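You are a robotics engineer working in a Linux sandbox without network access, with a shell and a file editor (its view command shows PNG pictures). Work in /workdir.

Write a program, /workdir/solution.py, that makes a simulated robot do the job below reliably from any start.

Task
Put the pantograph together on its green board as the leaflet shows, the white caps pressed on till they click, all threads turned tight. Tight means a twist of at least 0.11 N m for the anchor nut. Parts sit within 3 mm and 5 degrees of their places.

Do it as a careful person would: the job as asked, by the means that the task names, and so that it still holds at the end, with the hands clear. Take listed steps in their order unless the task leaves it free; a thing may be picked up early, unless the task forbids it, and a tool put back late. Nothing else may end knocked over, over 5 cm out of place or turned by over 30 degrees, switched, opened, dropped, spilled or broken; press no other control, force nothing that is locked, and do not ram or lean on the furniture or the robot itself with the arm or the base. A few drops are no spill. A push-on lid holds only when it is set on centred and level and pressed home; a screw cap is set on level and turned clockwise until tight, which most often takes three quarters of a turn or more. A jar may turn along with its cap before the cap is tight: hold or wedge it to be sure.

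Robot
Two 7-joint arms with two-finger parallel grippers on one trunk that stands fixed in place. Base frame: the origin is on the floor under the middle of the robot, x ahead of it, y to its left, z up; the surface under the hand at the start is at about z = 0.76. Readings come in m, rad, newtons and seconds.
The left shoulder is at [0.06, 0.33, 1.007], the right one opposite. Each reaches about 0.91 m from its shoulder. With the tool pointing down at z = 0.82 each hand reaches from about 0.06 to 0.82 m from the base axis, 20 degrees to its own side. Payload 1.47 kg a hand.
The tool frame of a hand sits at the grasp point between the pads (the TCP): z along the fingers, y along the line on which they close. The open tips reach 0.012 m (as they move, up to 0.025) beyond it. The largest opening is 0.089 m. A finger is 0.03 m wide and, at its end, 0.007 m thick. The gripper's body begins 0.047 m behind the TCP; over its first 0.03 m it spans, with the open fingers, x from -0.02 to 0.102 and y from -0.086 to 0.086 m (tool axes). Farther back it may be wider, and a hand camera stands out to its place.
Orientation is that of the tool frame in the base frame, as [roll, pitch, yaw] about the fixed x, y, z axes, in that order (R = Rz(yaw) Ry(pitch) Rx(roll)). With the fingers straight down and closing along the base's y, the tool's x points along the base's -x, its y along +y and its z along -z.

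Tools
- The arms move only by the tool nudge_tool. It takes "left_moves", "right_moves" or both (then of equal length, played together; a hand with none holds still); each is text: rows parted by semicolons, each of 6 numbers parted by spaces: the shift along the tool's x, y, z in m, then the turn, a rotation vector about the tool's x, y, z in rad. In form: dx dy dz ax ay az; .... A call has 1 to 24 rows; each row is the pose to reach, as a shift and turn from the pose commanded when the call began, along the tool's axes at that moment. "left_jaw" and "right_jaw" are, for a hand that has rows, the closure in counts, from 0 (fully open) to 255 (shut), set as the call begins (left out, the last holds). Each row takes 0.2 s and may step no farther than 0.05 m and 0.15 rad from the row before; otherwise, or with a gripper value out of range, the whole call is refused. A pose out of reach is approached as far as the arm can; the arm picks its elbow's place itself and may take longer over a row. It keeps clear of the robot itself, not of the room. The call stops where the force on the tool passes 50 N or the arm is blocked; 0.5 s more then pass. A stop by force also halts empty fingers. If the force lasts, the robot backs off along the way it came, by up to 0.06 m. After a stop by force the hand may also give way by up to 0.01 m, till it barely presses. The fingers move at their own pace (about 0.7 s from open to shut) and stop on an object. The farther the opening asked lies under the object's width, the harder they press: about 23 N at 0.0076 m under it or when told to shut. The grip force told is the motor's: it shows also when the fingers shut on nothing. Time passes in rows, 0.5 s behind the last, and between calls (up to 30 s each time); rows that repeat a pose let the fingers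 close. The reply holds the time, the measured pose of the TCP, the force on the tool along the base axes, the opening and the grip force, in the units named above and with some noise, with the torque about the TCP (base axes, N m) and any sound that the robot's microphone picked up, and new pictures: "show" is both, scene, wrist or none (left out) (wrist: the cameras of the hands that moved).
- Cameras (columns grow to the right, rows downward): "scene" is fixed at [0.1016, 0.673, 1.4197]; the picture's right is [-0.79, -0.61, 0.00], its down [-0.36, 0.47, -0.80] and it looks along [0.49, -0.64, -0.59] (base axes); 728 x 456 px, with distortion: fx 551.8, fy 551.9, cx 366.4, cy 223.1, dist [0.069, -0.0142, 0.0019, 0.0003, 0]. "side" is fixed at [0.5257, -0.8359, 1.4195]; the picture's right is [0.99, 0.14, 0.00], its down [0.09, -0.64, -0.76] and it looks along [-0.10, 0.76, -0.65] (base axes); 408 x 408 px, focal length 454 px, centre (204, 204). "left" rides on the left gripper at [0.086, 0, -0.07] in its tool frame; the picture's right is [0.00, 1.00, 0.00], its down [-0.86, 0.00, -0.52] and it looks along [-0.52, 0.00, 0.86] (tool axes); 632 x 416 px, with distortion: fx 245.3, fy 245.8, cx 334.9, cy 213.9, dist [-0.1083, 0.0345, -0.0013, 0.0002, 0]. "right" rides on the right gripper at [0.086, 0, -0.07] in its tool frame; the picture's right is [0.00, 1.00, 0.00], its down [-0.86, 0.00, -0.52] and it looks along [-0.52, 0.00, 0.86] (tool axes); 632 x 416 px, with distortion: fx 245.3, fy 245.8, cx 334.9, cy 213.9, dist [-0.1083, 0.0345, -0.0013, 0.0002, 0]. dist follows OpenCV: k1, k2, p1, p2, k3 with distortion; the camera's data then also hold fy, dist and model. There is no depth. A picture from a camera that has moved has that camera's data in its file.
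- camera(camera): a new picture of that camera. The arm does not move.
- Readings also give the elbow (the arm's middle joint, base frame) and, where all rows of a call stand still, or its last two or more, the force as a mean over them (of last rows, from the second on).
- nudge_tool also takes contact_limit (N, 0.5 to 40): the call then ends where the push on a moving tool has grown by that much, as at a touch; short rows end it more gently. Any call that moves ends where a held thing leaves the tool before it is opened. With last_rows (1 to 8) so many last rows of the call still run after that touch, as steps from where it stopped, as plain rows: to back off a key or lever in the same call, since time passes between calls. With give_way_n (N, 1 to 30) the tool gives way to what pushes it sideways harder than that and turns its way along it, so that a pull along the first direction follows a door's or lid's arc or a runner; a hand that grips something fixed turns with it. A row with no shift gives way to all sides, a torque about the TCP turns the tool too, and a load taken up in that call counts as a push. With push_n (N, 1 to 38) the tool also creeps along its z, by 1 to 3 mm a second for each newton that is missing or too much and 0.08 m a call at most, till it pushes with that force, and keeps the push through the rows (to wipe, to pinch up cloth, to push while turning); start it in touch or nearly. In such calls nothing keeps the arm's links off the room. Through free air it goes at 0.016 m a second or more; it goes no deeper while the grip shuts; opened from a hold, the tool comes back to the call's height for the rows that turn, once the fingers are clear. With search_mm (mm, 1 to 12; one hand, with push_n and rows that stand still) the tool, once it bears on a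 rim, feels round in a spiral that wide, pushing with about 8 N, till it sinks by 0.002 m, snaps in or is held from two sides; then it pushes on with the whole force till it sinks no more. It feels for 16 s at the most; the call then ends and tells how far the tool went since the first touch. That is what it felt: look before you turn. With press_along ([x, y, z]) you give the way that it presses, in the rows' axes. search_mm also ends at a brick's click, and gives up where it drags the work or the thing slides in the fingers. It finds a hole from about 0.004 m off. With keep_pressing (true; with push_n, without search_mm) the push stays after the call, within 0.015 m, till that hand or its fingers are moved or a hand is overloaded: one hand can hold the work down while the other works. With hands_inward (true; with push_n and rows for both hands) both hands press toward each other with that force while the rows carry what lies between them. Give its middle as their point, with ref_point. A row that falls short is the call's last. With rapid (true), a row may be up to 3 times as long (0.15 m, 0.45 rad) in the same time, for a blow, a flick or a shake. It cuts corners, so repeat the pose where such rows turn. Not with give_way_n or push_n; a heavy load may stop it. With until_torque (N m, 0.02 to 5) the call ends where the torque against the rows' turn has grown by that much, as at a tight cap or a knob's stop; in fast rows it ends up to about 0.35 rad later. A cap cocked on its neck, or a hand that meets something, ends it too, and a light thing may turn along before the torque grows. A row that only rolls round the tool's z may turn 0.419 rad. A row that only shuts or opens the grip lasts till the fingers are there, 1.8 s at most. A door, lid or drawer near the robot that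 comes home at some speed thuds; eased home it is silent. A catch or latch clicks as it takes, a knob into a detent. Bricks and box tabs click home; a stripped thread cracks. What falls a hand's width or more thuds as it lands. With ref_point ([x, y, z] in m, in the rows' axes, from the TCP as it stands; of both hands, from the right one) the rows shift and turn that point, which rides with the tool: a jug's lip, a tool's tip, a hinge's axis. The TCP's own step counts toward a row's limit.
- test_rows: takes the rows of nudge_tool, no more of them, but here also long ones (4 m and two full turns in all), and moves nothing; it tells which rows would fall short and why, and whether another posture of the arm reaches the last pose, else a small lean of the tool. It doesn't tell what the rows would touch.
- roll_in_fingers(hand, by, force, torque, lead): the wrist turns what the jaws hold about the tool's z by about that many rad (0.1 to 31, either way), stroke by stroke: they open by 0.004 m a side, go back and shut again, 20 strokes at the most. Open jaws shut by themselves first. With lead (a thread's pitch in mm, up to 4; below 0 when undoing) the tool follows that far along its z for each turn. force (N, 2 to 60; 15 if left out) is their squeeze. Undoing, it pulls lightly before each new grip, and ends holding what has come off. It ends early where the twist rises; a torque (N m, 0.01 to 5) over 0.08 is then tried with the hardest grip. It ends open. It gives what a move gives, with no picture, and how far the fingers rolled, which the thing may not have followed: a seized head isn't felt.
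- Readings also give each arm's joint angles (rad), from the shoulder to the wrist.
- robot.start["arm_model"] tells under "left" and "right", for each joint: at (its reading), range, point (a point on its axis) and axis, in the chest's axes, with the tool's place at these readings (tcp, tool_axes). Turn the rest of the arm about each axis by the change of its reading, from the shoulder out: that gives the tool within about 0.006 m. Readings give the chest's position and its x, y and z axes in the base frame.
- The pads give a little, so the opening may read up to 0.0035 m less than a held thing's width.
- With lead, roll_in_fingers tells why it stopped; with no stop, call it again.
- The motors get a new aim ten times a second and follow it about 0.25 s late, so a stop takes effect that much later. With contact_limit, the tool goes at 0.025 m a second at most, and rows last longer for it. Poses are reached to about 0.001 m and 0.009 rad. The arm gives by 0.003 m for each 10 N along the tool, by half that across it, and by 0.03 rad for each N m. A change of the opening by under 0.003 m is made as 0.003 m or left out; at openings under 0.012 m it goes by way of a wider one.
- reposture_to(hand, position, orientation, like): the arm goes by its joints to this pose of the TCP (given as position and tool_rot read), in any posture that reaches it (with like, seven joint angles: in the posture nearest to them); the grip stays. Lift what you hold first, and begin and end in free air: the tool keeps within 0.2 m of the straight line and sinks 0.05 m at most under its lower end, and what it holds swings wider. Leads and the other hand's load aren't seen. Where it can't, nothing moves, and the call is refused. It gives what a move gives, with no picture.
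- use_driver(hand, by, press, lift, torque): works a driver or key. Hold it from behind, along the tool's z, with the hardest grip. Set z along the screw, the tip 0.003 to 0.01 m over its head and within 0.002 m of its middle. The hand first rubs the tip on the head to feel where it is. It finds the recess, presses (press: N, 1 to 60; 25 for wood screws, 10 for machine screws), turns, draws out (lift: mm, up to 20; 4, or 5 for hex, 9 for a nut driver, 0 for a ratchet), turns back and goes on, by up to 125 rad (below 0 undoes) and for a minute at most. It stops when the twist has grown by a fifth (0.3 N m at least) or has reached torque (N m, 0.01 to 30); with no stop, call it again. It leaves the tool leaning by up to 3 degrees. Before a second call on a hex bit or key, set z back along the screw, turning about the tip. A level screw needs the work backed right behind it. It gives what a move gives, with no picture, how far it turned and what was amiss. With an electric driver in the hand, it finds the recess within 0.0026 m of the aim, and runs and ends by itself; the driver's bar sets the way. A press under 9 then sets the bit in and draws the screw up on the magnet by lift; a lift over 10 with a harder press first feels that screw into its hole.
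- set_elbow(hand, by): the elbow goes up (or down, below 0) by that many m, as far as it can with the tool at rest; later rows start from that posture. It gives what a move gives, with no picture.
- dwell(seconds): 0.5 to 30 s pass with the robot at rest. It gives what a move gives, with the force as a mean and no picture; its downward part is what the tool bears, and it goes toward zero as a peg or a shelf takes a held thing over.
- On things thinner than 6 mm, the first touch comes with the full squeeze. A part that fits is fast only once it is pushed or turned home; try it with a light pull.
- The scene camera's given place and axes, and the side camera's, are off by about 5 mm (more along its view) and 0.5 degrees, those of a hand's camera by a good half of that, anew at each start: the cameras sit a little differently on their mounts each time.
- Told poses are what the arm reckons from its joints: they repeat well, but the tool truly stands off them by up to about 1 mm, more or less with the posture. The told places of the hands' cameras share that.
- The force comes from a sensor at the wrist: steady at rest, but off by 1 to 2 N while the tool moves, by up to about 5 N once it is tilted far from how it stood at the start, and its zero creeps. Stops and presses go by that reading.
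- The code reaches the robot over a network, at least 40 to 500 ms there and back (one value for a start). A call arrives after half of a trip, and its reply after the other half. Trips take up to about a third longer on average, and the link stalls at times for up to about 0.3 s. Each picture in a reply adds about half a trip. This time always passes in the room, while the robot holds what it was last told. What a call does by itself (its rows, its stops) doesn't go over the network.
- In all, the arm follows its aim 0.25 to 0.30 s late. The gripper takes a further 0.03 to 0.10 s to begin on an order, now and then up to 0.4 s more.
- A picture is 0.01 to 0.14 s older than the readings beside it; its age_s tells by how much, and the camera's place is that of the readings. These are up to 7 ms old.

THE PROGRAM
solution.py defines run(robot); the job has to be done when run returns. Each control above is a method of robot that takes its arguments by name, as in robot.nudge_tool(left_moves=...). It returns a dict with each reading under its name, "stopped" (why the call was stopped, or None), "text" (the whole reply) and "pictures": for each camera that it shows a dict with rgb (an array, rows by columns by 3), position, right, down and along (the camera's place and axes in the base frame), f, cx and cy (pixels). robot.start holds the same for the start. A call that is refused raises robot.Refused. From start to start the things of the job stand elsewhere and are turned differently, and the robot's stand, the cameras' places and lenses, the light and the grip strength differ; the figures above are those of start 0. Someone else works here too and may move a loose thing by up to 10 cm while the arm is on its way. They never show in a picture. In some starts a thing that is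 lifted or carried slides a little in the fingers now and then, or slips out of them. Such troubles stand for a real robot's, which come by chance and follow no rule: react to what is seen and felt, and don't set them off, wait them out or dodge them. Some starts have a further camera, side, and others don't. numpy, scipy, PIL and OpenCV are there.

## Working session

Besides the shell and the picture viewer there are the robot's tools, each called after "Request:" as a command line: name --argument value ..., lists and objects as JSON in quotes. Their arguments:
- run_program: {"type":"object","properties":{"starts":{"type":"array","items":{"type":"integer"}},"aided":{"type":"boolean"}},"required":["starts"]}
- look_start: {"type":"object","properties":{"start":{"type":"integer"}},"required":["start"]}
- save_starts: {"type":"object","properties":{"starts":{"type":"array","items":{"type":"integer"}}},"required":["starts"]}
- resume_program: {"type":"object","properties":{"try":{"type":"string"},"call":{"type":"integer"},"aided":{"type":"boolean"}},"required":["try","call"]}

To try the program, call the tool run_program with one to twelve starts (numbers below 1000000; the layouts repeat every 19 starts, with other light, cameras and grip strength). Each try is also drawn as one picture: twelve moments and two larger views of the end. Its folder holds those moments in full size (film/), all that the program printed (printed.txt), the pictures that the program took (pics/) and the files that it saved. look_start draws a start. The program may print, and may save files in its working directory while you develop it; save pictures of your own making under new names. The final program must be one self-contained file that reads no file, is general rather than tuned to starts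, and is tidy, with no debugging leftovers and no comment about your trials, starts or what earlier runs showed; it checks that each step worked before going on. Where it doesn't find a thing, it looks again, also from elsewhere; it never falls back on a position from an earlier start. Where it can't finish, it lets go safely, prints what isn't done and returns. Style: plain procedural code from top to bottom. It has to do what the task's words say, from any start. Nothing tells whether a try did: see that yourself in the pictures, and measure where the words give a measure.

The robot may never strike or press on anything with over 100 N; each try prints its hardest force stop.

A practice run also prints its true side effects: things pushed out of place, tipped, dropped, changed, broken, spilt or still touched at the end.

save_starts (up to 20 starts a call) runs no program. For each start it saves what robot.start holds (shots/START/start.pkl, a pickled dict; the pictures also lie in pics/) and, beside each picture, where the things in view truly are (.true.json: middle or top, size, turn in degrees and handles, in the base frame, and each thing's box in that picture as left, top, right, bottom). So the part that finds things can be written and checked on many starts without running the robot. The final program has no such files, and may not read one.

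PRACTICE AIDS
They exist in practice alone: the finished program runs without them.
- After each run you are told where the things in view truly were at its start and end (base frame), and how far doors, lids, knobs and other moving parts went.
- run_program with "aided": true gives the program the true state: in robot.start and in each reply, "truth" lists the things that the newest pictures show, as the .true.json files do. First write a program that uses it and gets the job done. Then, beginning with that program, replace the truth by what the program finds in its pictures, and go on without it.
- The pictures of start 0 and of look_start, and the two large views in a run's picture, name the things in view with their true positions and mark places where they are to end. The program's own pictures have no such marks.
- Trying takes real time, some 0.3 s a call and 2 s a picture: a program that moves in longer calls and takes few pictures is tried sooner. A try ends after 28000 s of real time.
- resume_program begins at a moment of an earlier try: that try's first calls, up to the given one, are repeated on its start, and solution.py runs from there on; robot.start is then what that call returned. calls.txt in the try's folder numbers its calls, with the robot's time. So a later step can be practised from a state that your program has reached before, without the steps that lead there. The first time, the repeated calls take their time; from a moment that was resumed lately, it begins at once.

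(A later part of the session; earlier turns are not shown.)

```bash
cd /workdir && cat src/65_survey.py src/70_plan.py
```

```text
# ---------------------------------------------------------------- looking round

def begin(robot):
    """Set up all that the program keeps track of."""
    start = robot.start
    STATE.clear()
    STATE.update(robot=robot, reply=start, working="left", held=None, done=[], loose=[], shunned=[], phantoms=[],
                 cleats=[], clicked=False, surveys=-1, aim={}, tare={}, arm={}, mount={}, tint={})
    # A refused call and a fit that finds nothing to work on are setbacks like any other.
    STATE["setbacks"] = (Setback, robot.Refused, ValueError)
    for hand in HANDS:
        STATE["arm"][hand] = read_arm(start, hand)
        STATE["mount"][hand] = np.zeros(6)
        forget_aim(hand)
        tare(hand)


def find_board():
    """A rough pose of the board from the first pictures, or else from the hands held over the table."""
    views = [make_view(picture, name if name in HANDS else None)
             for name, picture in STATE["reply"]["pictures"].items()]
    try:
        spot_board(views)
    except Setback:
        for hand, side in zip(HANDS, (1, -1)):
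            move(hand, np.array([0.45, 0.2 * side, 1.05]), tool_axes(0, 0.5))
            views.append(look(hand))
        spot_board(views)
    STATE["home"] = STATE["board"][0]
    STATE["table"] = np.full((2 * MAP_HALF / CELL).round().astype(int), TABLE_Z, np.float32)


def calibrate(hand):
    """Measure how the camera sits on the hand, from views of the board all round."""
    for _ in range(3):
        origin = STATE["board"][0]
        heading = outward(hand, origin)
        near = origin - flat(heading) * max(0.04, length((origin - shoulder(hand))[:2]) - 0.6)
        views = []
        STATE["mount"][hand] = np.zeros(6)
        for roll, lean, ahead, aside, height in ((-2.2, 0.0, 0, 0.1, 0.15), (-1.5, 0.25, 0, -0.08, 0.11),
                                                 (-0.7, 0.1, -0.03, 0.1, 0.13), (0.0, 0.45, -0.02, -0.1, 0.09),
                                                 (0.0, 0.15, -0.02, 0, 0.2), (0.7, 0.3, -0.03, 0.08, 0.11),
                                                 (1.5, 0.0, 0, -0.1, 0.1), (2.2, 0.2, 0, 0.08, 0.14)):
            place = near + [0, aside, height] + ahead * flat(heading)
            if view := attempt(look_from, hand, place, tool_axes(heading, lean) @ turn(UP * roll), FULL_OPENING):
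                views.append(view)
        spot_board(views)
        orient_board(views)
        share = fit_board(views, (12, 9, 6, 4, 3, 2, 2), mount=True)
        note('calibrated', hand, share, STATE["mount"][hand] * 1000, STATE["board"][0])  #D
        if share > 0.72:
            return measure_tint(views)
    raise Setback(f"the {hand} camera does not agree with the board")


def sweep(hand, shift):
    """Views from above of this hand's half of the table."""
    side, views = (1 if hand == "left" else -1), []
    for ahead, aside, height, roll in ((-0.08, 0.07, 0.22, 0.0), (0.07, 0.07, 0.22, 0.0), (0.1, 0.23, 0.2, -0.3),
                                       (0.01, 0.2, 0.27, 0.2), (-0.1, 0.23, 0.21, 0.0), (-0.1, 0.38, 0.21, 0.5),
                                       (0.0, 0.34, 0.26, -0.2), (0.1, 0.37, 0.2, 0.3)):
        eye = STATE["home"] + [ahead, aside * side, height - BOARD_THICK] + shift
        inward = flat(outward(hand, eye)) * np.sign(0.53 - length(eye - shoulder(hand)))
        for away, lean in product(np.arange(0, 0.15, 0.02), (0.45, 0.25, 0.65, 0.05)):
            axes = tool_axes(outward(hand, eye) + roll, lean)
            place = eye + away * inward - axes @ CAMERA_AT
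            if strain(hand, place, axes) < 1:
                views.append(look_from(hand, place, axes, FULL_OPENING))
                break
    return views


def is_taken(point):
    """Whether a post of the board or a part that is already fitted stands here."""
    names = [*POSTS] + [name for step in STATE["done"] for name in STEPS[step][1]]
    return any(length((on_board(point) - SPOTS[name])[:2]) < 13 * MM for name in names)


def doubts(part):
    """How often a close look has found no such part there."""
    return sum(kind == part["kind"] and length(middle - part["pose"][0]) < 8 * MM for kind, middle in STATE["phantoms"])


def merit(part):
    return part["score"] - 0.3 * doubts(part)


def still_wanted(kind):
    return sum(STEPS[step][0] == kind for step in STEPS if step not in STATE["done"])


def best_of(parts):
    """As many distinct parts of each kind as the job still wants, the surest first."""
    chosen = []
    for part in sorted(parts, key=merit, reverse=True):
        if (part["score"] > 0.62 and sum(other["kind"] == part["kind"] for other in chosen) < still_wanted(part["kind"])
                and all(length(other["pose"][0] - part["pose"][0]) > 12 * MM for other in chosen)):
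            chosen.append(part)
    return chosen


def spot_small_parts(views, colour, arms, clutter):
    """Most parts stand upright. Only while some are missing are the other patches tried in every pose."""
    blobs = [(middle, views[hand]) for hand, side in zip(HANDS, (1, -1))
             for middle in spot_blobs(views[hand], colour, STATE["home"] + [0, 0.25 * side, 0], [0.24, 0.28])
             if not is_taken(middle) and not clutter[cells(middle)]]
    parts = [identify(colour, *blob, 1) for blob in blobs]
    wanted = sum(still_wanted(kind) for kind in SHAPES if body_colour(kind) == colour)
    on_arm = [any(covers(arm["kind"], arm["pose"], middle, 4 * MM) for arm in arms) for middle, _ in blobs]
    for index in sorted(range(len(blobs)), key=lambda index: on_arm[index] - merit(parts[index])):
        if sum(merit(part) > 0.9 for part in best_of(parts)) == wanted:
            break
        if merit(parts[index]) < 0.9:
            parts.append(identify(colour, *blobs[index], 8))
    note('  blobs', colour, len(blobs), len(parts) - len(blobs), sorted([p["score"] for p in parts if p["kind"]])[::-1][:wanted + 4])  #D
    return parts


def survey():
    """Find the board, the loose parts and all that stands in the way; each time from other places."""
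    STATE["surveys"], STATE["views"] = STATE["surveys"] + 1, []
    shift = (0.025 * flat(2.4 * STATE["surveys"]) - [0.02, 0, 0]) * (STATE["surveys"] > 0)
    order = sorted(HANDS, key=lambda hand: hand != STATE["working"])
    views = {hand: sweep(hand, shift) for hand in order}
    every = views["left"] + views["right"]
    spot_board(every)
    orient_board(every)
    share = fit_board(views[order[1]], (10, 7, 5, 3, 2))
    note('survey board', share, STATE["board"][0])  #D
    if share < 0.45:
        raise Setback("the board is not where the views put it")
    arms = spot_arms(every, STATE["home"], [0.26, 0.52])
    ground, things = map_ground(every)
    small = [spot_small_parts(views, colour, arms, wider_than(things, WIDE)) for colour in ("grey", "red", "brass")]
    STATE["loose"] = best_of(sum(small, arms))
    note('  found', [[part["kind"], part["pose"][0], part["score"], int(np.degrees(tilt_of(part["pose"])))] for part in STATE["loose"]])  #D
    STATE["table"], STATE["views"] = map_table(every, ground, things), every
    for view in every:
        view.pop("edges", None)
    keep('survey', dict(loose=list(STATE["loose"]), table=STATE["table"], board=STATE["board"]))  #D


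def close_look(hand, target, roll, nearest):
    """A view of a target from as near as the hand can safely get, or None. The roll tells from which side."""
    wide = relief()[-1]
    points = np.concatenate(hand_points(0.04))
    for distance, lean, dip in product(nearest + np.arange(0, 0.13, 0.02), (0, 0.2, 0.4, 0.6, -0.2), (0.3, 0)):
        axes = tool_axes(outward(hand, target), lean) @ turn(UP * roll)
        dipped = axes @ turn([0, -dip, 0])
        place = target - distance * axes @ CAMERA_AXES[2] - dipped @ CAMERA_AT
        if (lift_needed(np.maximum(wide, OVER_PARTS), place[None], dipped[None], points)[0] < -9 * MM
                and strain(hand, place, dipped) < 1 and not is_shunned(hand, place[None], dipped[None])[0]):
            return look_from(hand, place, dipped, 0.04)
    return None


def close_views(target, rolls, nearest, hand=None):
    """Close views of a target from several sides, by this hand or the nearer one."""
    hand = hand or min(HANDS, key=lambda hand: length(target - shoulder(hand)) - 0.05 * (hand == STATE["working"]))
    if reading(hand, "joint angles")[6] * STATE["arm"][hand]["axes"][0][2] < 0:
        rolls = rolls[::-1]
    views = [view for roll in rolls if (view := close_look(hand, target, roll, nearest))]
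    if len(views) < 2:
        raise Setback("there is no way to look closely at a part")
    return views


def at_rest(kind, pose, views):
    """A small part that is nearly upright or level is taken to be exactly so, on the surface that it is near.
    An arm that is nearly flat is taken to be flat, as the fingers will square it."""
    if kind in ARM_HALF:
        frame = grip_frames(kind, pose)[0]
        flat_pose = fit_pose(kind, (pose[0], frame), views, [2 * MM] * 3 + [1e-5, 0.02, 0.02], frame)[0]
        return flat_pose if roll_of(pose) < 0.2 else pose
    quarters = round(tilt_of(pose) / (np.pi / 2))
    if abs(tilt_of(pose) - quarters * np.pi / 2) > 0.12 or (quarters == 1 and kind not in ("holder", "cap", "ring")):
        return pose
    frame = turn(UP * bearing(pose[1][:, 2])) @ turn([0, quarters * np.pi / 2, 0])
    origin, frame = fit_pose(kind, (pose[0], frame), views, [2 * MM] * 3 + [1e-5, 1e-5, 0.05])[0]
    gap = min(LEVELS - origin[2] + depth_below(kind, frame[:, 2]), key=abs)
    note('   level', gap * 1000)  #D
    return origin + UP * gap * (abs(gap) < 2 * MM), frame


def inspect(part):
    """Take a part's pose afresh from close by, and with it what stands round it."""
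    kind, middle = part["kind"], part["pose"][0]
    if kind in ARM_HALF:
        views = close_views(middle, (-1.3, 0, 1.3), 0.17)
        pose, score = settle_arm(kind, part["pose"], views)
        sure = score > 0.5
    else:
        views = close_views(middle, np.linspace(-1.6, 1.6, 5 if kind == "holder" else 3), 0.09)
        found = identify(body_colour(kind), middle, views, 8)
        # A part that every survey finds there again, and no other in its stead, needs less proof.
        score = found["score"]
        sure = found["kind"] == kind and score > 0.68 - 0.04 * min(doubts(part), 2)
        pose = right_way_round(kind, found["pose"], views) if sure else None
    note('inspect', kind, score, sure and pose[0], sure and np.degrees(tilt_of(pose)), [length(v["place"] - middle) for v in views])  #D
    if not sure:
        STATE["phantoms"].append((kind, middle))
        raise Setback(f"a {kind} is not where it was seen")
    part["pose"] = at_rest(kind, pose, views)
    if kind in SHAPES:
        views = STATE["views"] + views
        closer = map_table(views, *map_ground(views))
        STATE["table"] = np.where(STATE["table"] > LEVELS[2], np.minimum(closer, STATE["table"]), STATE["table"])
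# ---------------------------------------------------------------- choosing a grip

SLACK = 9 * MM
HOVER = 0.04
SPINS = np.array([turn(UP * angle) for angle in np.arange(24) * np.pi / 12])
HALF_TURN = SPINS[[0, 12]]
ASIDE = np.array([0, -5, 5, -9.5, 9.5]) * MM
ALONG = np.array([0, -30, 30, -55, 55, -80, 80, -105, 105]) * MM
# How far above its seat the fingers may have to leave a part, which then drops in.
DROP = {"holder": 8 * MM, "ring": 3 * MM}


def lies_askew(part):
    """Whether an arm is not flat, or a small part not upright. The holder can't stand at all."""
    kind, pose = part["kind"], part["pose"]
    return roll_of(pose) > 0.09 if kind in ARM_HALF else kind == "holder" or tilt_of(pose) > 0.01


def grip_frames(kind, pose):
    """The frames of a part along whose y the fingers can close."""
    if kind in ARM_HALF:
        x = pose[1][:, 0]
        return turn(UP * bearing(x)) @ turn([0, -np.arcsin(x[2]), 0]) @ HALF_TURN
    return turn(UP * bearing(pose[1][:, 2])) @ turn([0, tilt_of(pose), 0]) @ SPINS


@lru_cache
def holds(kind, width, free_below):
    """The ways to hold a part, as its pose in the tool frame, the firmest first.
    The fingers reach below an arm only within that distance of its middle."""
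    is_arm = kind in ARM_HALF
    half = ARM_HALF[kind][2 - (width < 0.01)] if is_arm else SHAPES[kind][0][1]
    reach = ARM_HALF[kind][0] if is_arm else 0
    ways = []
    for lean, aside, depth, along in product(np.radians(np.arange(-180, 180, 5)), ASIDE,
                                             np.array([5.5, 4.5, 3, 2, 1, 0, -1]) * MM, ALONG):
        if abs(along) > reach or (is_arm and (aside or abs(lean) > 0.7)):
            continue
        if abs(along) >= free_below and depth + 0.015 * abs(np.sin(lean)) > half:
            continue
        axes, middle = tool_axes(0, lean).T, np.array([aside, 0, tip_reach(width) - depth])
        line = middle + np.linspace(-half, half, 20)[:, None] * axes[:, 2]
        covered = np.mean((np.abs(line[:, 0]) < 0.0145) & (line[:, 2] < tip_reach(width) - 0.5 * MM))
        if covered >= 0.4:
            cost = 1.2 * (1 - covered) + 10 * abs(aside) + 5 * abs(along) + 25 * (5.5 * MM - depth)
            # An arm that is held by its very end is good only for being laid down elsewhere.
            ways.append((cost + 4 * (abs(along) > 0.75 * reach), (middle - along * axes[:, 0], axes)))
    return sorted(ways, key=lambda way: way[0])


def grips(part, manner):
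    """The width at which a part is gripped, and the holds. The nut must be held "straight" to be turned.
    A lying part can also be taken by its "faces", above any pin that sticks out of them."""
    kind = part["kind"]
    if manner == "faces":
        (_, half, radius), pin = SHAPES[kind][0], SHAPES[kind][1:, 2].max(initial=-4 * MM)
        overs = np.arange(pin + MM, radius - 3 * MM, 2 * MM)
        return 2 * half, [(50 * (over - pin) + 10 * abs(aside),
                           (np.array([aside, 0, tip_reach(2 * half) + over]), turn([side * np.pi / 2, 0, 0])))
                          for over, aside, side in product(overs, ASIDE, (1, -1))]
    if kind not in ARM_HALF:
        width, free_below = 2 * SHAPES[kind][0][2], np.inf
    elif lies_askew(part):
        width, free_below = round(2 * ARM_HALF[kind][1:] @ flat(roll_of(part["pose"]))[:2], 3), np.inf
    else:
        # There is room between its cleats. Anywhere else, an arm may lie on another one.
        on_cleats = abs(part["pose"][0][2] - LEVELS[1] + CLEAT[0][0]) < 1.8 * MM
        width, free_below = 2 * ARM_HALF[kind][1], 0.3 * ARM_HALF[kind][0] * on_cleats
    return width, [(cost, hold) for cost, hold in holds(kind, width, free_below)
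                   if manner != "straight" or (hold[0][0] == 0 and hold[1][2, 2] < -0.9999)]


def is_shunned(hand, places, axes):
    """Which of these tool poses are like one where this hand has been hindered before."""
    shunned = np.zeros(len(places), bool)
    for who, place, frame in STATE["shunned"]:
        shunned |= (who == hand) & (length((places - place)[:, :2]) < 0.02) & ((axes * frame).sum((1, 2)) > 2.85)
    return shunned


def best_stance(hand, choices, hold, width, maps, bound):
    """Of several poses of a part, the one where the hand holds it most at ease and with the most room.
    Returns its cost, the part's pose and the tool's, or None if there is none under the bound."""
    origins, frames, costs, drop = choices
    axes = frames @ hold[1].T
    places = origins - axes @ hold[0]
    lean = np.arccos(np.clip(-axes[:, 2, 2], -1, 1))
    stretch = length(places + UP * HOVER - 0.25 * axes[:, :, 2] - shoulder(hand))
    roll = wrap(bearing(cross(axes[:, :, 1], -UP)) - outward(hand, places))
    costs = (costs + 1.2 * lean ** 2 + 0.5 * np.abs(axes[:, 2, 1]) + 0.03 * roll ** 2
             + 8 * np.maximum(stretch - 0.69, 0) + is_shunned(hand, places, axes))
    apart = length((places - parking(OTHER[hand]))[:, :2])
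    keep = np.flatnonzero((lean < 1.06) & (stretch < 0.735) & (apart > 0.24) & (costs < bound))
    fingers, body = hand_points(width, width + SLACK)
    # The fingers do without their margin only where nothing else will do.
    needed = lift_needed(maps[:4], places[keep], axes[keep], fingers) + 0.7 * MM
    lift = np.maximum(np.where(needed[1] > drop, needed[0], needed[1]), 0)
    costs = costs[keep] + 50 * lift + [0, 1.5, 0.3, 0.1] @ (needed > lift)
    keep, lift, costs = keep[lift <= drop], lift[lift <= drop], costs[lift <= drop]
    places, axes = places[keep] + UP * lift[:, None], axes[keep]
    costs += [99, 0, 2, 0.4] @ (lift_needed(maps[1:], places, axes, body) > [[-2 * MM], [0], [-5 * MM], [-10 * MM]])
    best = None
    for index in np.argsort(costs)[:8]:
        if costs[index] < bound and (high := strain(hand, places[index] + UP * 0.05, axes[index])) < 1:
            worst = max(high, strain(hand, places[index], axes[index]))
            if worst < 1 and costs[index] + 0.5 * worst < bound:
                bound = costs[index] + 0.5 * worst
                best = bound, (origins[keep[index]], frames[keep[index]]), (places[index], axes[index])
    return best


def plan_carry(part, starts, ends, hands, bound, manner=None):
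    """The best way for one of these hands to take a part from one of the starts to one of the ends, or None."""
    (width, ways), maps, best = grips(part, manner), relief(without=part), None
    for (cost, hold), hand in product(ways, hands):
        tilts = [-(choices[1][:, 2] @ hold[1][2]).min() for choices in (starts, ends)]
        if min(tilts) < 0.48 or cost + 1.2 * sum(np.arccos(np.minimum(tilts, 1)) ** 2) > bound:
            continue
        start = best_stance(hand, starts, hold, width, maps, bound - cost)
        end = start and best_stance(hand, ends, hold, width, maps, bound - cost - start[0])
        if end:
            bound = cost + start[0] + end[0]
            best = {"hand": hand, "part": part, "hold": hold, "width": width, "start": start[1], "end": end[1],
                    "end tool": end[2], "drop": compose(end[2], hold)[0][2] - end[1][0][2], "cost": bound}
    return best


def choices_of(poses, drop=0.0):
    """Entries of an origin, a frame and a cost as three arrays, and how far over them the part may be let go."""
    return *map(np.array, zip(*poses)), drop


def as_it_lies(part):
    return choices_of((part["pose"][0], frame, 0) for frame in grip_frames(part["kind"], part["pose"]))


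def on_its_seat(step):
    kind, (origin, frame) = STEPS[step][0], seat(step)
    return choices_of(((origin, way, 0) for way in (frame @ HALF_TURN if kind in ARM_HALF else SPINS)),
                      DROP.get(kind, 0.5 * MM))


def manner_for(kind):
    return "straight" if kind == "nut" else None


def plan_fitting(step, part, bound):
    """A way to take a part straight to its seat. One that lies askew is better stood up first, if it can stand."""
    if lies_askew(part) and part["kind"] != "holder":
        return None
    return plan_carry(part, as_it_lies(part), on_its_seat(step), HANDS, bound, manner_for(part["kind"]))


def free_spots(step, part, hands, count):
    """A few poses on the mats and the board with room for this part, near it and in these hands' reach.
    An arm needs only its middle borne."""
    kind, heights = part["kind"], relief(without=part)[0]
    stamp(heights, STEPS[step][0], seat(step))
    grid = plane_grid(STATE["home"], MAP_HALF - 1e-6, 0, CELL)
    for name in RECESSES:
        heights[length((grid - board_point(SPOTS[name]))[..., :2]) < RECESS_RADIUS] += MM
    spots = []
    for level in LEVELS[1:]:
        borne, room = (ndimage.distance_transform_edt(free) * CELL
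                       for free in (np.abs(heights - level) < 0.3 * MM, heights < level + 0.3 * MM))
        points = (grid + UP * level)[::2, ::2][borne[::2, ::2] > 5 * MM]
        for spin in turn(UP * bearing(STATE["board"][1][:, 0])) @ SPINS[:12 if kind in ARM_HALF else 1]:
            if kind in ARM_HALF:
                line = points[:, None] + np.linspace(-1, 1, 21)[:, None] * (ARM_HALF[kind][0] - 0.008) * spin[:, 0]
                clear = np.minimum(room[cells(line)].min(1) - 0.008, borne[cells(line[:, 6:-6])].min(1))
            else:
                clear = borne[cells(points)] - (0.018 if kind == "holder" else SHAPES[kind][0][2])
            costs = 25 * np.maximum(0.024 - clear, 0) + 0.5 * length(points - part["pose"][0]) + 99 * (clear < 4 * MM)
            for hand in hands:
                costs += 6 * np.maximum(np.abs(length((points - shoulder(hand))[:, :2]) - 0.51) - 0.14, 0)
            for _ in range(count if len(points) else 0):
                index = costs.argmin()
                spots.append((costs[index], points[index], spin))
                costs[length(points - points[index]) < 0.035] = np.inf
    return sorted(spots, key=lambda spot: spot[0])[:count]


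def nearer_hand(point):
    return min(HANDS, key=lambda hand: length(point - shoulder(hand)))


def put_aside(step, part, hands, tilts, count):
    """Poses in which to leave a part on some free spots, at each of these tilts."""
    kind, poses = part["kind"], []
    for (cost, point, spin), tilt in product(free_spots(step, part, hands, count), {*tilts, *np.negative(tilts)}):
        if kind in ARM_HALF:
            height = ARM_HALF[kind][1 if tilt else 2]
            poses += [(point + UP * height, frame, cost) for frame in spin @ HALF_TURN @ turn([tilt, 0, 0])]
        else:
            poses += [(point + UP * depth_below(kind, frame[:, 2]), frame, cost + abs(tilt) - min(tilts))
                      for frame in SPINS[::1 + (len(tilts) > 1)] @ turn([0, tilt, 0])]
    return choices_of(poses, 9 * MM)


def stood_up(step, part, hands):
    """A part that is let go a little tilted rights itself, and so does an arm that was on its edge."""
    kind = part["kind"]
    if kind in ARM_HALF:
        tilts = [0.5 * (roll_of(part["pose"]) > ON_EDGE)]
    else:
        tilts = [0, 0.26] if kind == "nut" else [0, 0.26, 0.44]
    return put_aside(step, part, hands, tilts, 3)


def plan_laying_ready(step, part, hand):
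    """A way to leave a part where this hand can go on with it. If it lies askew, that hand will lean far
    over as it takes it, so it must then also have room for that and point the right way."""
    kind, askew = part["kind"], lies_askew(part)
    rests = put_aside(step, part, {hand, nearer_hand(part["pose"][0])}, [np.pi / 2 * askew], 7)
    goal, manner = on_its_seat("holder" if kind == "holder" else step), manner_for(kind)
    if askew and kind != "holder":
        goal, manner = stood_up(step, part, {hand}), None
    for _ in range(3):
        later = plan_carry(part, (*rests[:3], 0), goal, [hand], 6, manner)
        if not later:
            break
        origin, frame = later["start"]
        ways = frame @ (HALF_TURN if kind in ARM_HALF else SPINS)
        ends = choices_of(((origin, way, later["cost"]) for way in ways), rests[3])
        for first in (None, "faces")[:1 + askew]:
            if plan := plan_carry(part, as_it_lies(part), ends, HANDS, 12, first):
                return plan
        rests[2][length(rests[0] - origin) < 0.02] += 99
    return None


def plan_set_down(step, part):
    """A way to stand a part up or to clear it off this step's seat, or else to lay it ready for that."""
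    kind, plans = part["kind"], []
    if kind != "holder" and (lies_askew(part) or kind != STEPS[step][0]):
        for hand in HANDS:
            ends = stood_up(step, part, {hand, nearer_hand(seat(step)[0]) if kind == "nut" else hand})
            plans.append(plan_carry(part, as_it_lies(part), ends, [hand], 7))
    if not any(plan and plan["cost"] < 3.5 for plan in plans) and not (kind in ARM_HALF and lies_askew(part)):
        plans += [plan_laying_ready(step, part, hand) for hand in HANDS]
    # Failing that, a small part is let go where it tips on its side, or is just brought into the open.
    tilt = tilt_of(part["pose"])
    for tilts in ([min(tilt, 1.85)], [tilt]):
        if kind in SHAPES and not any(plans):
            ends = put_aside(step, part, {nearer_hand(part["pose"][0])}, tilts, 5)
            plans = [plan_carry(part, as_it_lies(part), ends, HANDS, 12)]
    return min(filter(None, plans), key=lambda plan: plan["cost"], default=None)
```

```bash
cd /workdir && cat src/80_handle.py src/90_run.py
```

```text
# ---------------------------------------------------------------- handling a part

# How far above its seat a part is clear of what it goes on, and how far above it is safely on.
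LEAD = {"foot": 9, "tracer": 9, "long": 22, "short": 22, "cap": 12, "nut": 15, "holder": 21, "ring": 19}
ENGAGED = {"foot": 3.2, "tracer": 3.2, "long": 3, "short": 3, "cap": 4, "nut": 7.5, "holder": 3, "ring": 5}
# Where to try in turn until a part goes on: a spiral, longer along the camera's view, where sight is least sure.
NUDGES = [(flat(np.pi + 2.4 * (k - 1))[:2] * np.sqrt(k) * [0.6, 0.4] - [0.3, 0]) * MM for k in range(16)]
NUT_TORQUE = 0.18
NUT_PITCH_MM = 0.8


def tool_of(view):
    return view["tool"], view["tool_axes"]


def centred(kind, grip):
    """The fingers close on a round part from both sides alike."""
    return grip if kind in ARM_HALF else (grip[0] * [1, 0, 1], grip[1])


def pick(plan):
    """Take a part as planned, after a last look, and note how it sits between the fingers."""
    hand, part, width = plan["hand"], plan["part"], plan["width"]
    kind, pose = part["kind"], part["pose"]
    place, axes = compose(plan["start"], invert(plan["hold"]))
    above = unit(UP - axes[2, 1] * axes[:, 1])
    view = look_from(hand, place + above * HOVER, axes, width + SLACK)
    tare(hand)
    spread = np.array([3 * MM, 3 * MM, 0.3 * MM, 0.002, 0.002, 0.05])
    seen, edges = fit_pose(kind, pose, [view], spread, reaches=(5, 4, 3, 2))
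    note('hover', kind, (seen[0] - pose[0]) * 1000, edges)  #D
    if edges < 0.35 or length(seen[0] - pose[0]) > 4 * MM:
        raise Setback(f"a {kind} has moved")
    frame = turn(UP * turn_of(seen[1] @ pose[1].T)[2]) @ plan["start"][1]
    place, axes = compose((seen[0], frame), invert(plan["hold"]))
    if feel_down(hand, place, axes, 5, 5 * MM, above) and tool_pose(hand)[0][2] > place[2] + 1.5 * MM:
        STATE["shunned"].append((hand, place, axes))
        raise Setback(f"something is in the way beside a {kind}")
    hold_still(hand, 6, width=0, show="wrist")
    if not closed_on(hand, width):
        STATE["shunned"].append((hand, place, axes))
        raise Setback(f"the fingers did not close on a {kind}")
    view = last_view(hand)
    # Between the dark fingers a black foot shows less well than it did from above.
    held, edges = (seen, edges) if kind == "foot" else fit_pose(kind, seen, [view], spread * [1, 1, 0.5, 1, 1, 1])
    grip = centred(kind, compose(invert(tool_of(view)), held))
    note('gripped', kind, (grip[0] - plan["hold"][0]) * 1000, edges, opening(hand) * 1000, reading(hand, "gripper_force"))  #D
    STATE["loose"] = [other for other in STATE["loose"] if other is not part]
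    STATE["held"] = {"kind": kind, "width": width, "grip": grip, "taken at": (place, axes)}
    if kind in ARM_HALF:
        STATE["cleats"] += [pose[0] + side * CLEAT_AT * ARM_HALF[kind][0] * pose[1][:, 0] for side in (-1, 1)]
    rise(hand, HOVER)


def check_grip(view):
    """Follow a part that has slid in the fingers. One camera cannot tell how far off a small part is,
    so that is taken to be unchanged."""
    held = STATE["held"]
    kind, grip = held["kind"], held["grip"]
    pose = compose(tool_of(view), grip)
    if kind in ARM_HALF:
        frame, spread = view["tool_axes"], [3 * MM, MM, 0.5 * MM, 0.005, 0.03, 0.02]
    else:
        ray, side = unit(pose[0] - view["place"]), view["tool_axes"][:, 1]
        frame, spread = np.c_[cross(side, ray), side, ray], [1.5 * MM, 0.3 * MM, 0.02 * MM, 0.001, 0.02, 0.001]
    pose, edges = fit_pose(kind, pose, [view], spread, frame, (5, 4, 3, 2))
    now = centred(kind, compose(invert(tool_of(view)), pose))
    note('   in hand', (now[0] - grip[0]) * 1000, turn_of(now[1] @ grip[1].T) * 1000, edges)  #D
    if edges > 0.35 and (kind in ARM_HALF or length(now[0] - grip[0]) > MM):
        held["grip"] = now


def release(hand):
    STATE["held"] = None
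    hold_still(hand, 4, opening(hand) + SLACK + MM)
    rise(hand, 0.03)


def put_down(hand, place, axes):
    """Lower what is held until it touches, let go, and tell where it was left."""
    travel(hand, place + UP * HOVER, axes, rest=2)
    tare(hand)
    move(hand, place + UP * 0.012, step=6 * MM, contact_limit=5)
    feel_down(hand, place - UP * 2 * MM, axes, 3)
    pose = compose(tool_pose(hand), STATE["held"]["grip"])
    release(hand)
    return pose


def over_seat(step, axes):
    """The tool's pose, with axes near these, that puts the held part on its seat."""
    (origin, frame), grip = seat(step), STATE["held"]["grip"]
    if STEPS[step][0] in ARM_HALF:
        axes = frame * np.sign((frame.T @ axes @ grip[1]).diagonal()) @ grip[1].T
    else:
        axes = turn(swing(axes @ grip[1][:, 2], UP)) @ axes
    return origin - axes @ grip[0], axes


def refit_board(views, reaches):
    before = STATE["board"]
    share = fit_board(views, reaches)
    note('   board', share, (STATE["board"][0] - before[0]) * 1000, turn_of(STATE["board"][1] @ before[1].T) * 1000)  #D
    if share < 0.45 or length(STATE["board"][0] - before[0]) > 6 * MM:
        STATE["board"] = before
        raise Setback("the board has moved")


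def ease_in(hand, goal):
    """Push down lightly, giving way to the sides, for as long as the tool sinks. Tells its height then."""
    before = np.inf
    while goal < (height := tool_pose(hand)[0][2]) < before - 0.7 * MM:
        hold_still(hand, 10, push_n=3.5, give_way_n=1, press_along=list(-tool_pose(hand)[1][2]))
        note('   eased', (tool_pose(hand)[0][2] - goal) * 1000, reading(hand, "wrist_force") - STATE["tare"][hand])  #D
        before = height
    return height


def put_on(step, plan):
    """Bring the held part over its seat by sight, and lower it until it is felt to be on."""
    hand, kind, axes = plan["hand"], STEPS[step][0], plan["end tool"][1]
    lead, engaged = UP * LEAD[kind] * MM, ENGAGED[kind] * MM + plan["drop"]
    place, axes = over_seat(step, axes)
    first = look_from(hand, place + lead + UP * 0.03, axes)
    refit_board([first], (8, 5, 3, 2))
    check_grip(first)
    for nudge in NUDGES:
        place, axes = over_seat(step, axes)
        move(hand, place + lead + UP * 2 * MM, axes, step=0.01, rest=3, show="wrist")
        tare(hand)
        view = last_view(hand)
        refit_board([first, view], (4, 3, 2))
        check_grip(view)
        place, axes = over_seat(step, axes)
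        place = place + nudge @ [cross(axes[:, 1], -UP), axes[:, 1]]
        feel_down(hand, place - UP * 2 * MM, axes, 3)
        note('   touch', (tool_pose(hand)[0] - place) * 1000, reading(hand, "wrist_force") - STATE["tare"][hand])  #D
        if ease_in(hand, place[2] + min(engaged, 2 * MM + plan["drop"])) < place[2] + engaged:
            return
        rise(hand, place[2] + lead[2] + 8 * MM - tool_pose(hand)[0][2])
    raise Setback(f"the {kind} would not go on")


def press(hand, force):
    """Press straight down where the hand is. The arm gives about its shoulder, so the aim swings that way."""
    place, axes = tool_pose(hand)
    reach = unit(place - shoulder(hand))
    above = unit(UP - reach[2] * reach)
    if not feel_down(hand, place - above * force * 1.1 * MM, axes, force, 1.25 * MM, above):
        move(hand, tool_pose(hand)[0], axes, step=5 * MM, contact_limit=force)
    note('   pressed', force, (tool_pose(hand)[0] - place) * 1000, int(STATE["clicked"]))  #D


def tighten(plan):
    """Turn the nut between the fingers until the twist has twice running risen to the torque."""
    hand, firm = plan["hand"], 0
    place = np.r_[tool_pose(hand)[0][:2], seat("nut")[0][2] + plan["hold"][0][2] + 1.5 * MM]
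    for _ in range(9):
        STATE["reply"] = STATE["robot"].roll_in_fingers(hand=hand, by=12, lead=NUT_PITCH_MM, torque=NUT_TORQUE)
        forget_aim(hand)
        stopped = STATE["reply"]["stopped"] or ""
        note('   rolled', stopped or None, [l for l in STATE["reply"]["text"].split("\n") if l.startswith(("fingers", "strokes", "heard"))], (tool_pose(hand)[0] - place) * 1000)  #D
        firm = firm + 1 if "twist" in stopped else 0
        if firm == 2 or "nothing" in stopped:
            break
        # The hand drifts and lags behind the sinking nut, so it is brought back while the fingers are open.
        move(hand, place, step=2 * MM, rest=2, contact_limit=5)
    rise(hand, 0.03)
    return firm == 2


def fasten(step, plan, middle):
    """Tighten a nut, or press home a cap with the shut fingertips, that is on its pin. Tells whether it is fast."""
    hand, axes = plan["hand"], plan["end tool"][1]
    if STEPS[step][0] == "nut":
        place = middle - axes @ plan["hold"][0]
        travel(hand, place + UP * HOVER, axes, plan["width"] + SLACK, rest=2)
        return not feel_down(hand, place, axes, 5, step=5 * MM) and tighten(plan)
    corner = [-0.012 * np.clip(axes[2, 0] / 0.08, -1, 1), 0, tip_reach(0)]
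    place = middle + UP * SHAPES["cap"][0][1] - axes @ corner
    travel(hand, place + UP * 0.012, axes, 0, rest=3)
    if feel_down(hand, place - UP * 4 * MM, axes, 3, step=MM):
        press(hand, 29)
    rise(hand, 0.03)
    # A cap that was home already does not click again.
    return STATE["clicked"] or middle[2] < seat(step)[0][2] + 0.5 * MM


def fit_part(step, plan):
    """Take a part to its seat and fasten it. Tells whether it is fast."""
    hand, kind = plan["hand"], STEPS[step][0]
    pick(plan)
    STATE["clicked"] = False
    put_on(step, plan)
    STATE["held"] = None
    if kind == "nut":
        return tighten(plan)
    if kind == "cap":
        press(hand, 24)
    release(hand)
    return kind != "cap" or STATE["clicked"]


def look_at_seat(step, hand):
    """The pose of this step's part, if it is on its spot, and whether it is right down on its seat."""
    kind = STEPS[step][0]
    STATE["done"].append(step)
    try:
        views = close_views(seat(step)[0], (-1.0, 0, 1.0), 0.15 if kind in ARM_HALF else 0.11, hand)
        refit_board(views, (5, 3, 2))
    finally:
        STATE["done"].pop()
    origin, frame = seat(step)
    floor = max(LEVELS[2], origin[2] - 8.5 * MM)
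    fits = [fit_pose(kind, (origin + UP * lift * MM, frame), views, [2 * MM] * 3 + [0.05] * 3, floor=floor)
            for lift in range(0, 17 if kind == "holder" else 5, 4)]
    pose, edges = max(fits, key=lambda fit: fit[1])
    ends = np.array([[-1, 0, 0], [1, 0, 0]]) * (ARM_HOLES[kind][-1] if kind in ARM_HALF else 0)
    miss = pose[0] + ends @ pose[1].T - origin - ends @ frame.T
    inside = surface(kind)[::9] * 0.6 if kind in ARM_HALF else inner_points(kind)[0][0]
    colour = colour_votes(views, "grey" if kind == "ring" else COLOUR_OF[kind], pose[0] + inside @ pose[1].T).mean()
    note('check', step, miss * 1000, np.degrees(tilt_of(pose)), edges, colour)  #D
    if edges < 0.3 or colour < 0.45 or length(miss[:, :2]).max() > 2.8 * MM:
        return None, False
    return pose, np.abs(miss[:, 2]).max() < (1.6 if kind in ("foot", "tracer") else 2.4) * MM and tilt_of(pose) < 0.13


def recover():
    """After a setback, put back what is still held, let go of anything else, and get the hand into free air."""
    hand = STATE["working"]
    if STATE["held"]:
        put_down(hand, *STATE["held"]["taken at"])
    elif reading(hand, "gripper_force") > 5:
        release(hand)
    rise(hand, max(0.85 - tool_pose(hand)[0][2], 0))


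# ---------------------------------------------------------------- the job

def next_part(step):
    """The part to handle next, looked at from close by: one that lies on this step's seat, or else
    the surest of the kind that it wants."""
    kind, spots, _ = STEPS[step]
    if not any(part["kind"] == kind for part in STATE["loose"]):
        survey()
    line = board_point(np.linspace(SPOTS[spots[0]], SPOTS[spots[-1]], 30))
    parts = [part for part in STATE["loose"] if length((part["pose"][0] - line)[:, :2]).min() < 0.024]
    parts = parts or [part for part in STATE["loose"] if part["kind"] == kind]
    if not parts:
        raise Setback(f"no {kind} is in sight")
    part = max(parts, key=merit)
    inspect(part)
    return part


def set_down(step, part):
    """Put a part down where and how it lies better for the job."""
    plan = plan_set_down(step, part)
    if not plan:
        STATE["phantoms"].append((part["kind"], part["pose"][0]))
        raise Setback(f"there is no way to take a {part['kind']} as it lies")
    note('SET DOWN', step, plan["hand"], plan["cost"], plan["hold"][0] * 1000, np.degrees(np.arcsin(plan["end tool"][1][2, 0])), plan["end"][0], np.degrees(tilt_of(plan["end"])), plan["drop"] * 1000)  #D
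    pick(plan)
    pose = put_down(plan["hand"], *compose(plan["end"], invert(plan["hold"])))
    STATE["loose"].append({"kind": part["kind"], "pose": pose, "score": 9, "laid": True})


def carry_out(step):
    """Do one step of the leaflet, starting afresh after a setback. Tells whether it is done."""
    (kind, spots, _), fitting, fast, upset, in_doubt = STEPS[step], None, False, False, False
    for _ in range(16):
        try:
            if upset:
                recover()
                survey()
            if fitting and in_doubt:
                pose, seated = look_at_seat(step, fitting["hand"])
                if seated and (fast or kind not in ("cap", "nut")):
                    return True
                if pose and kind in ("cap", "nut"):
                    upset, fast = False, fasten(step, fitting, pose[0])
                    continue
                if pose and spots == ["boss"]:
                    set_down(step, {"kind": kind, "pose": (pose[0], np.eye(3))})
                elif not upset:
                    survey()
            upset = fast = in_doubt = False
            part = next_part(step)
            plan = part["kind"] == kind and plan_fitting(step, part, 6 if part.get("laid") else 4)
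            if plan:
                note('PLAN', step, plan["hand"], plan["cost"], plan["hold"][0] * 1000, np.degrees(np.arcsin(plan["end tool"][1][2, 0])), np.degrees(bearing(plan["end tool"][1][:, 0])), plan["drop"] * 1000, STATE["reply"]["time_s"])  #D
                fitting, in_doubt = plan, True
                fast = fit_part(step, plan)
            else:
                set_down(step, part)
        except STATE["setbacks"] as setback:
            print(f"{step}: {setback}")
            upset = in_doubt = True
    return False


def assemble():
    """Do the steps in order for as long as they succeed."""
    find_board()
    for hand in ("right", "left"):
        calibrate(hand)
    for step in STEPS:
        if not carry_out(step):
            return
        STATE["done"].append(step)


def run(robot):
    begin(robot)
    attempt(assemble)
    attempt(recover)
    if "table" in STATE:
        attempt(park, STATE["working"])
    left = [step for step in STEPS if step not in STATE["done"]]
    print(f"Not done: {', '.join(left)}." if left else "The pantograph is put together.")
```

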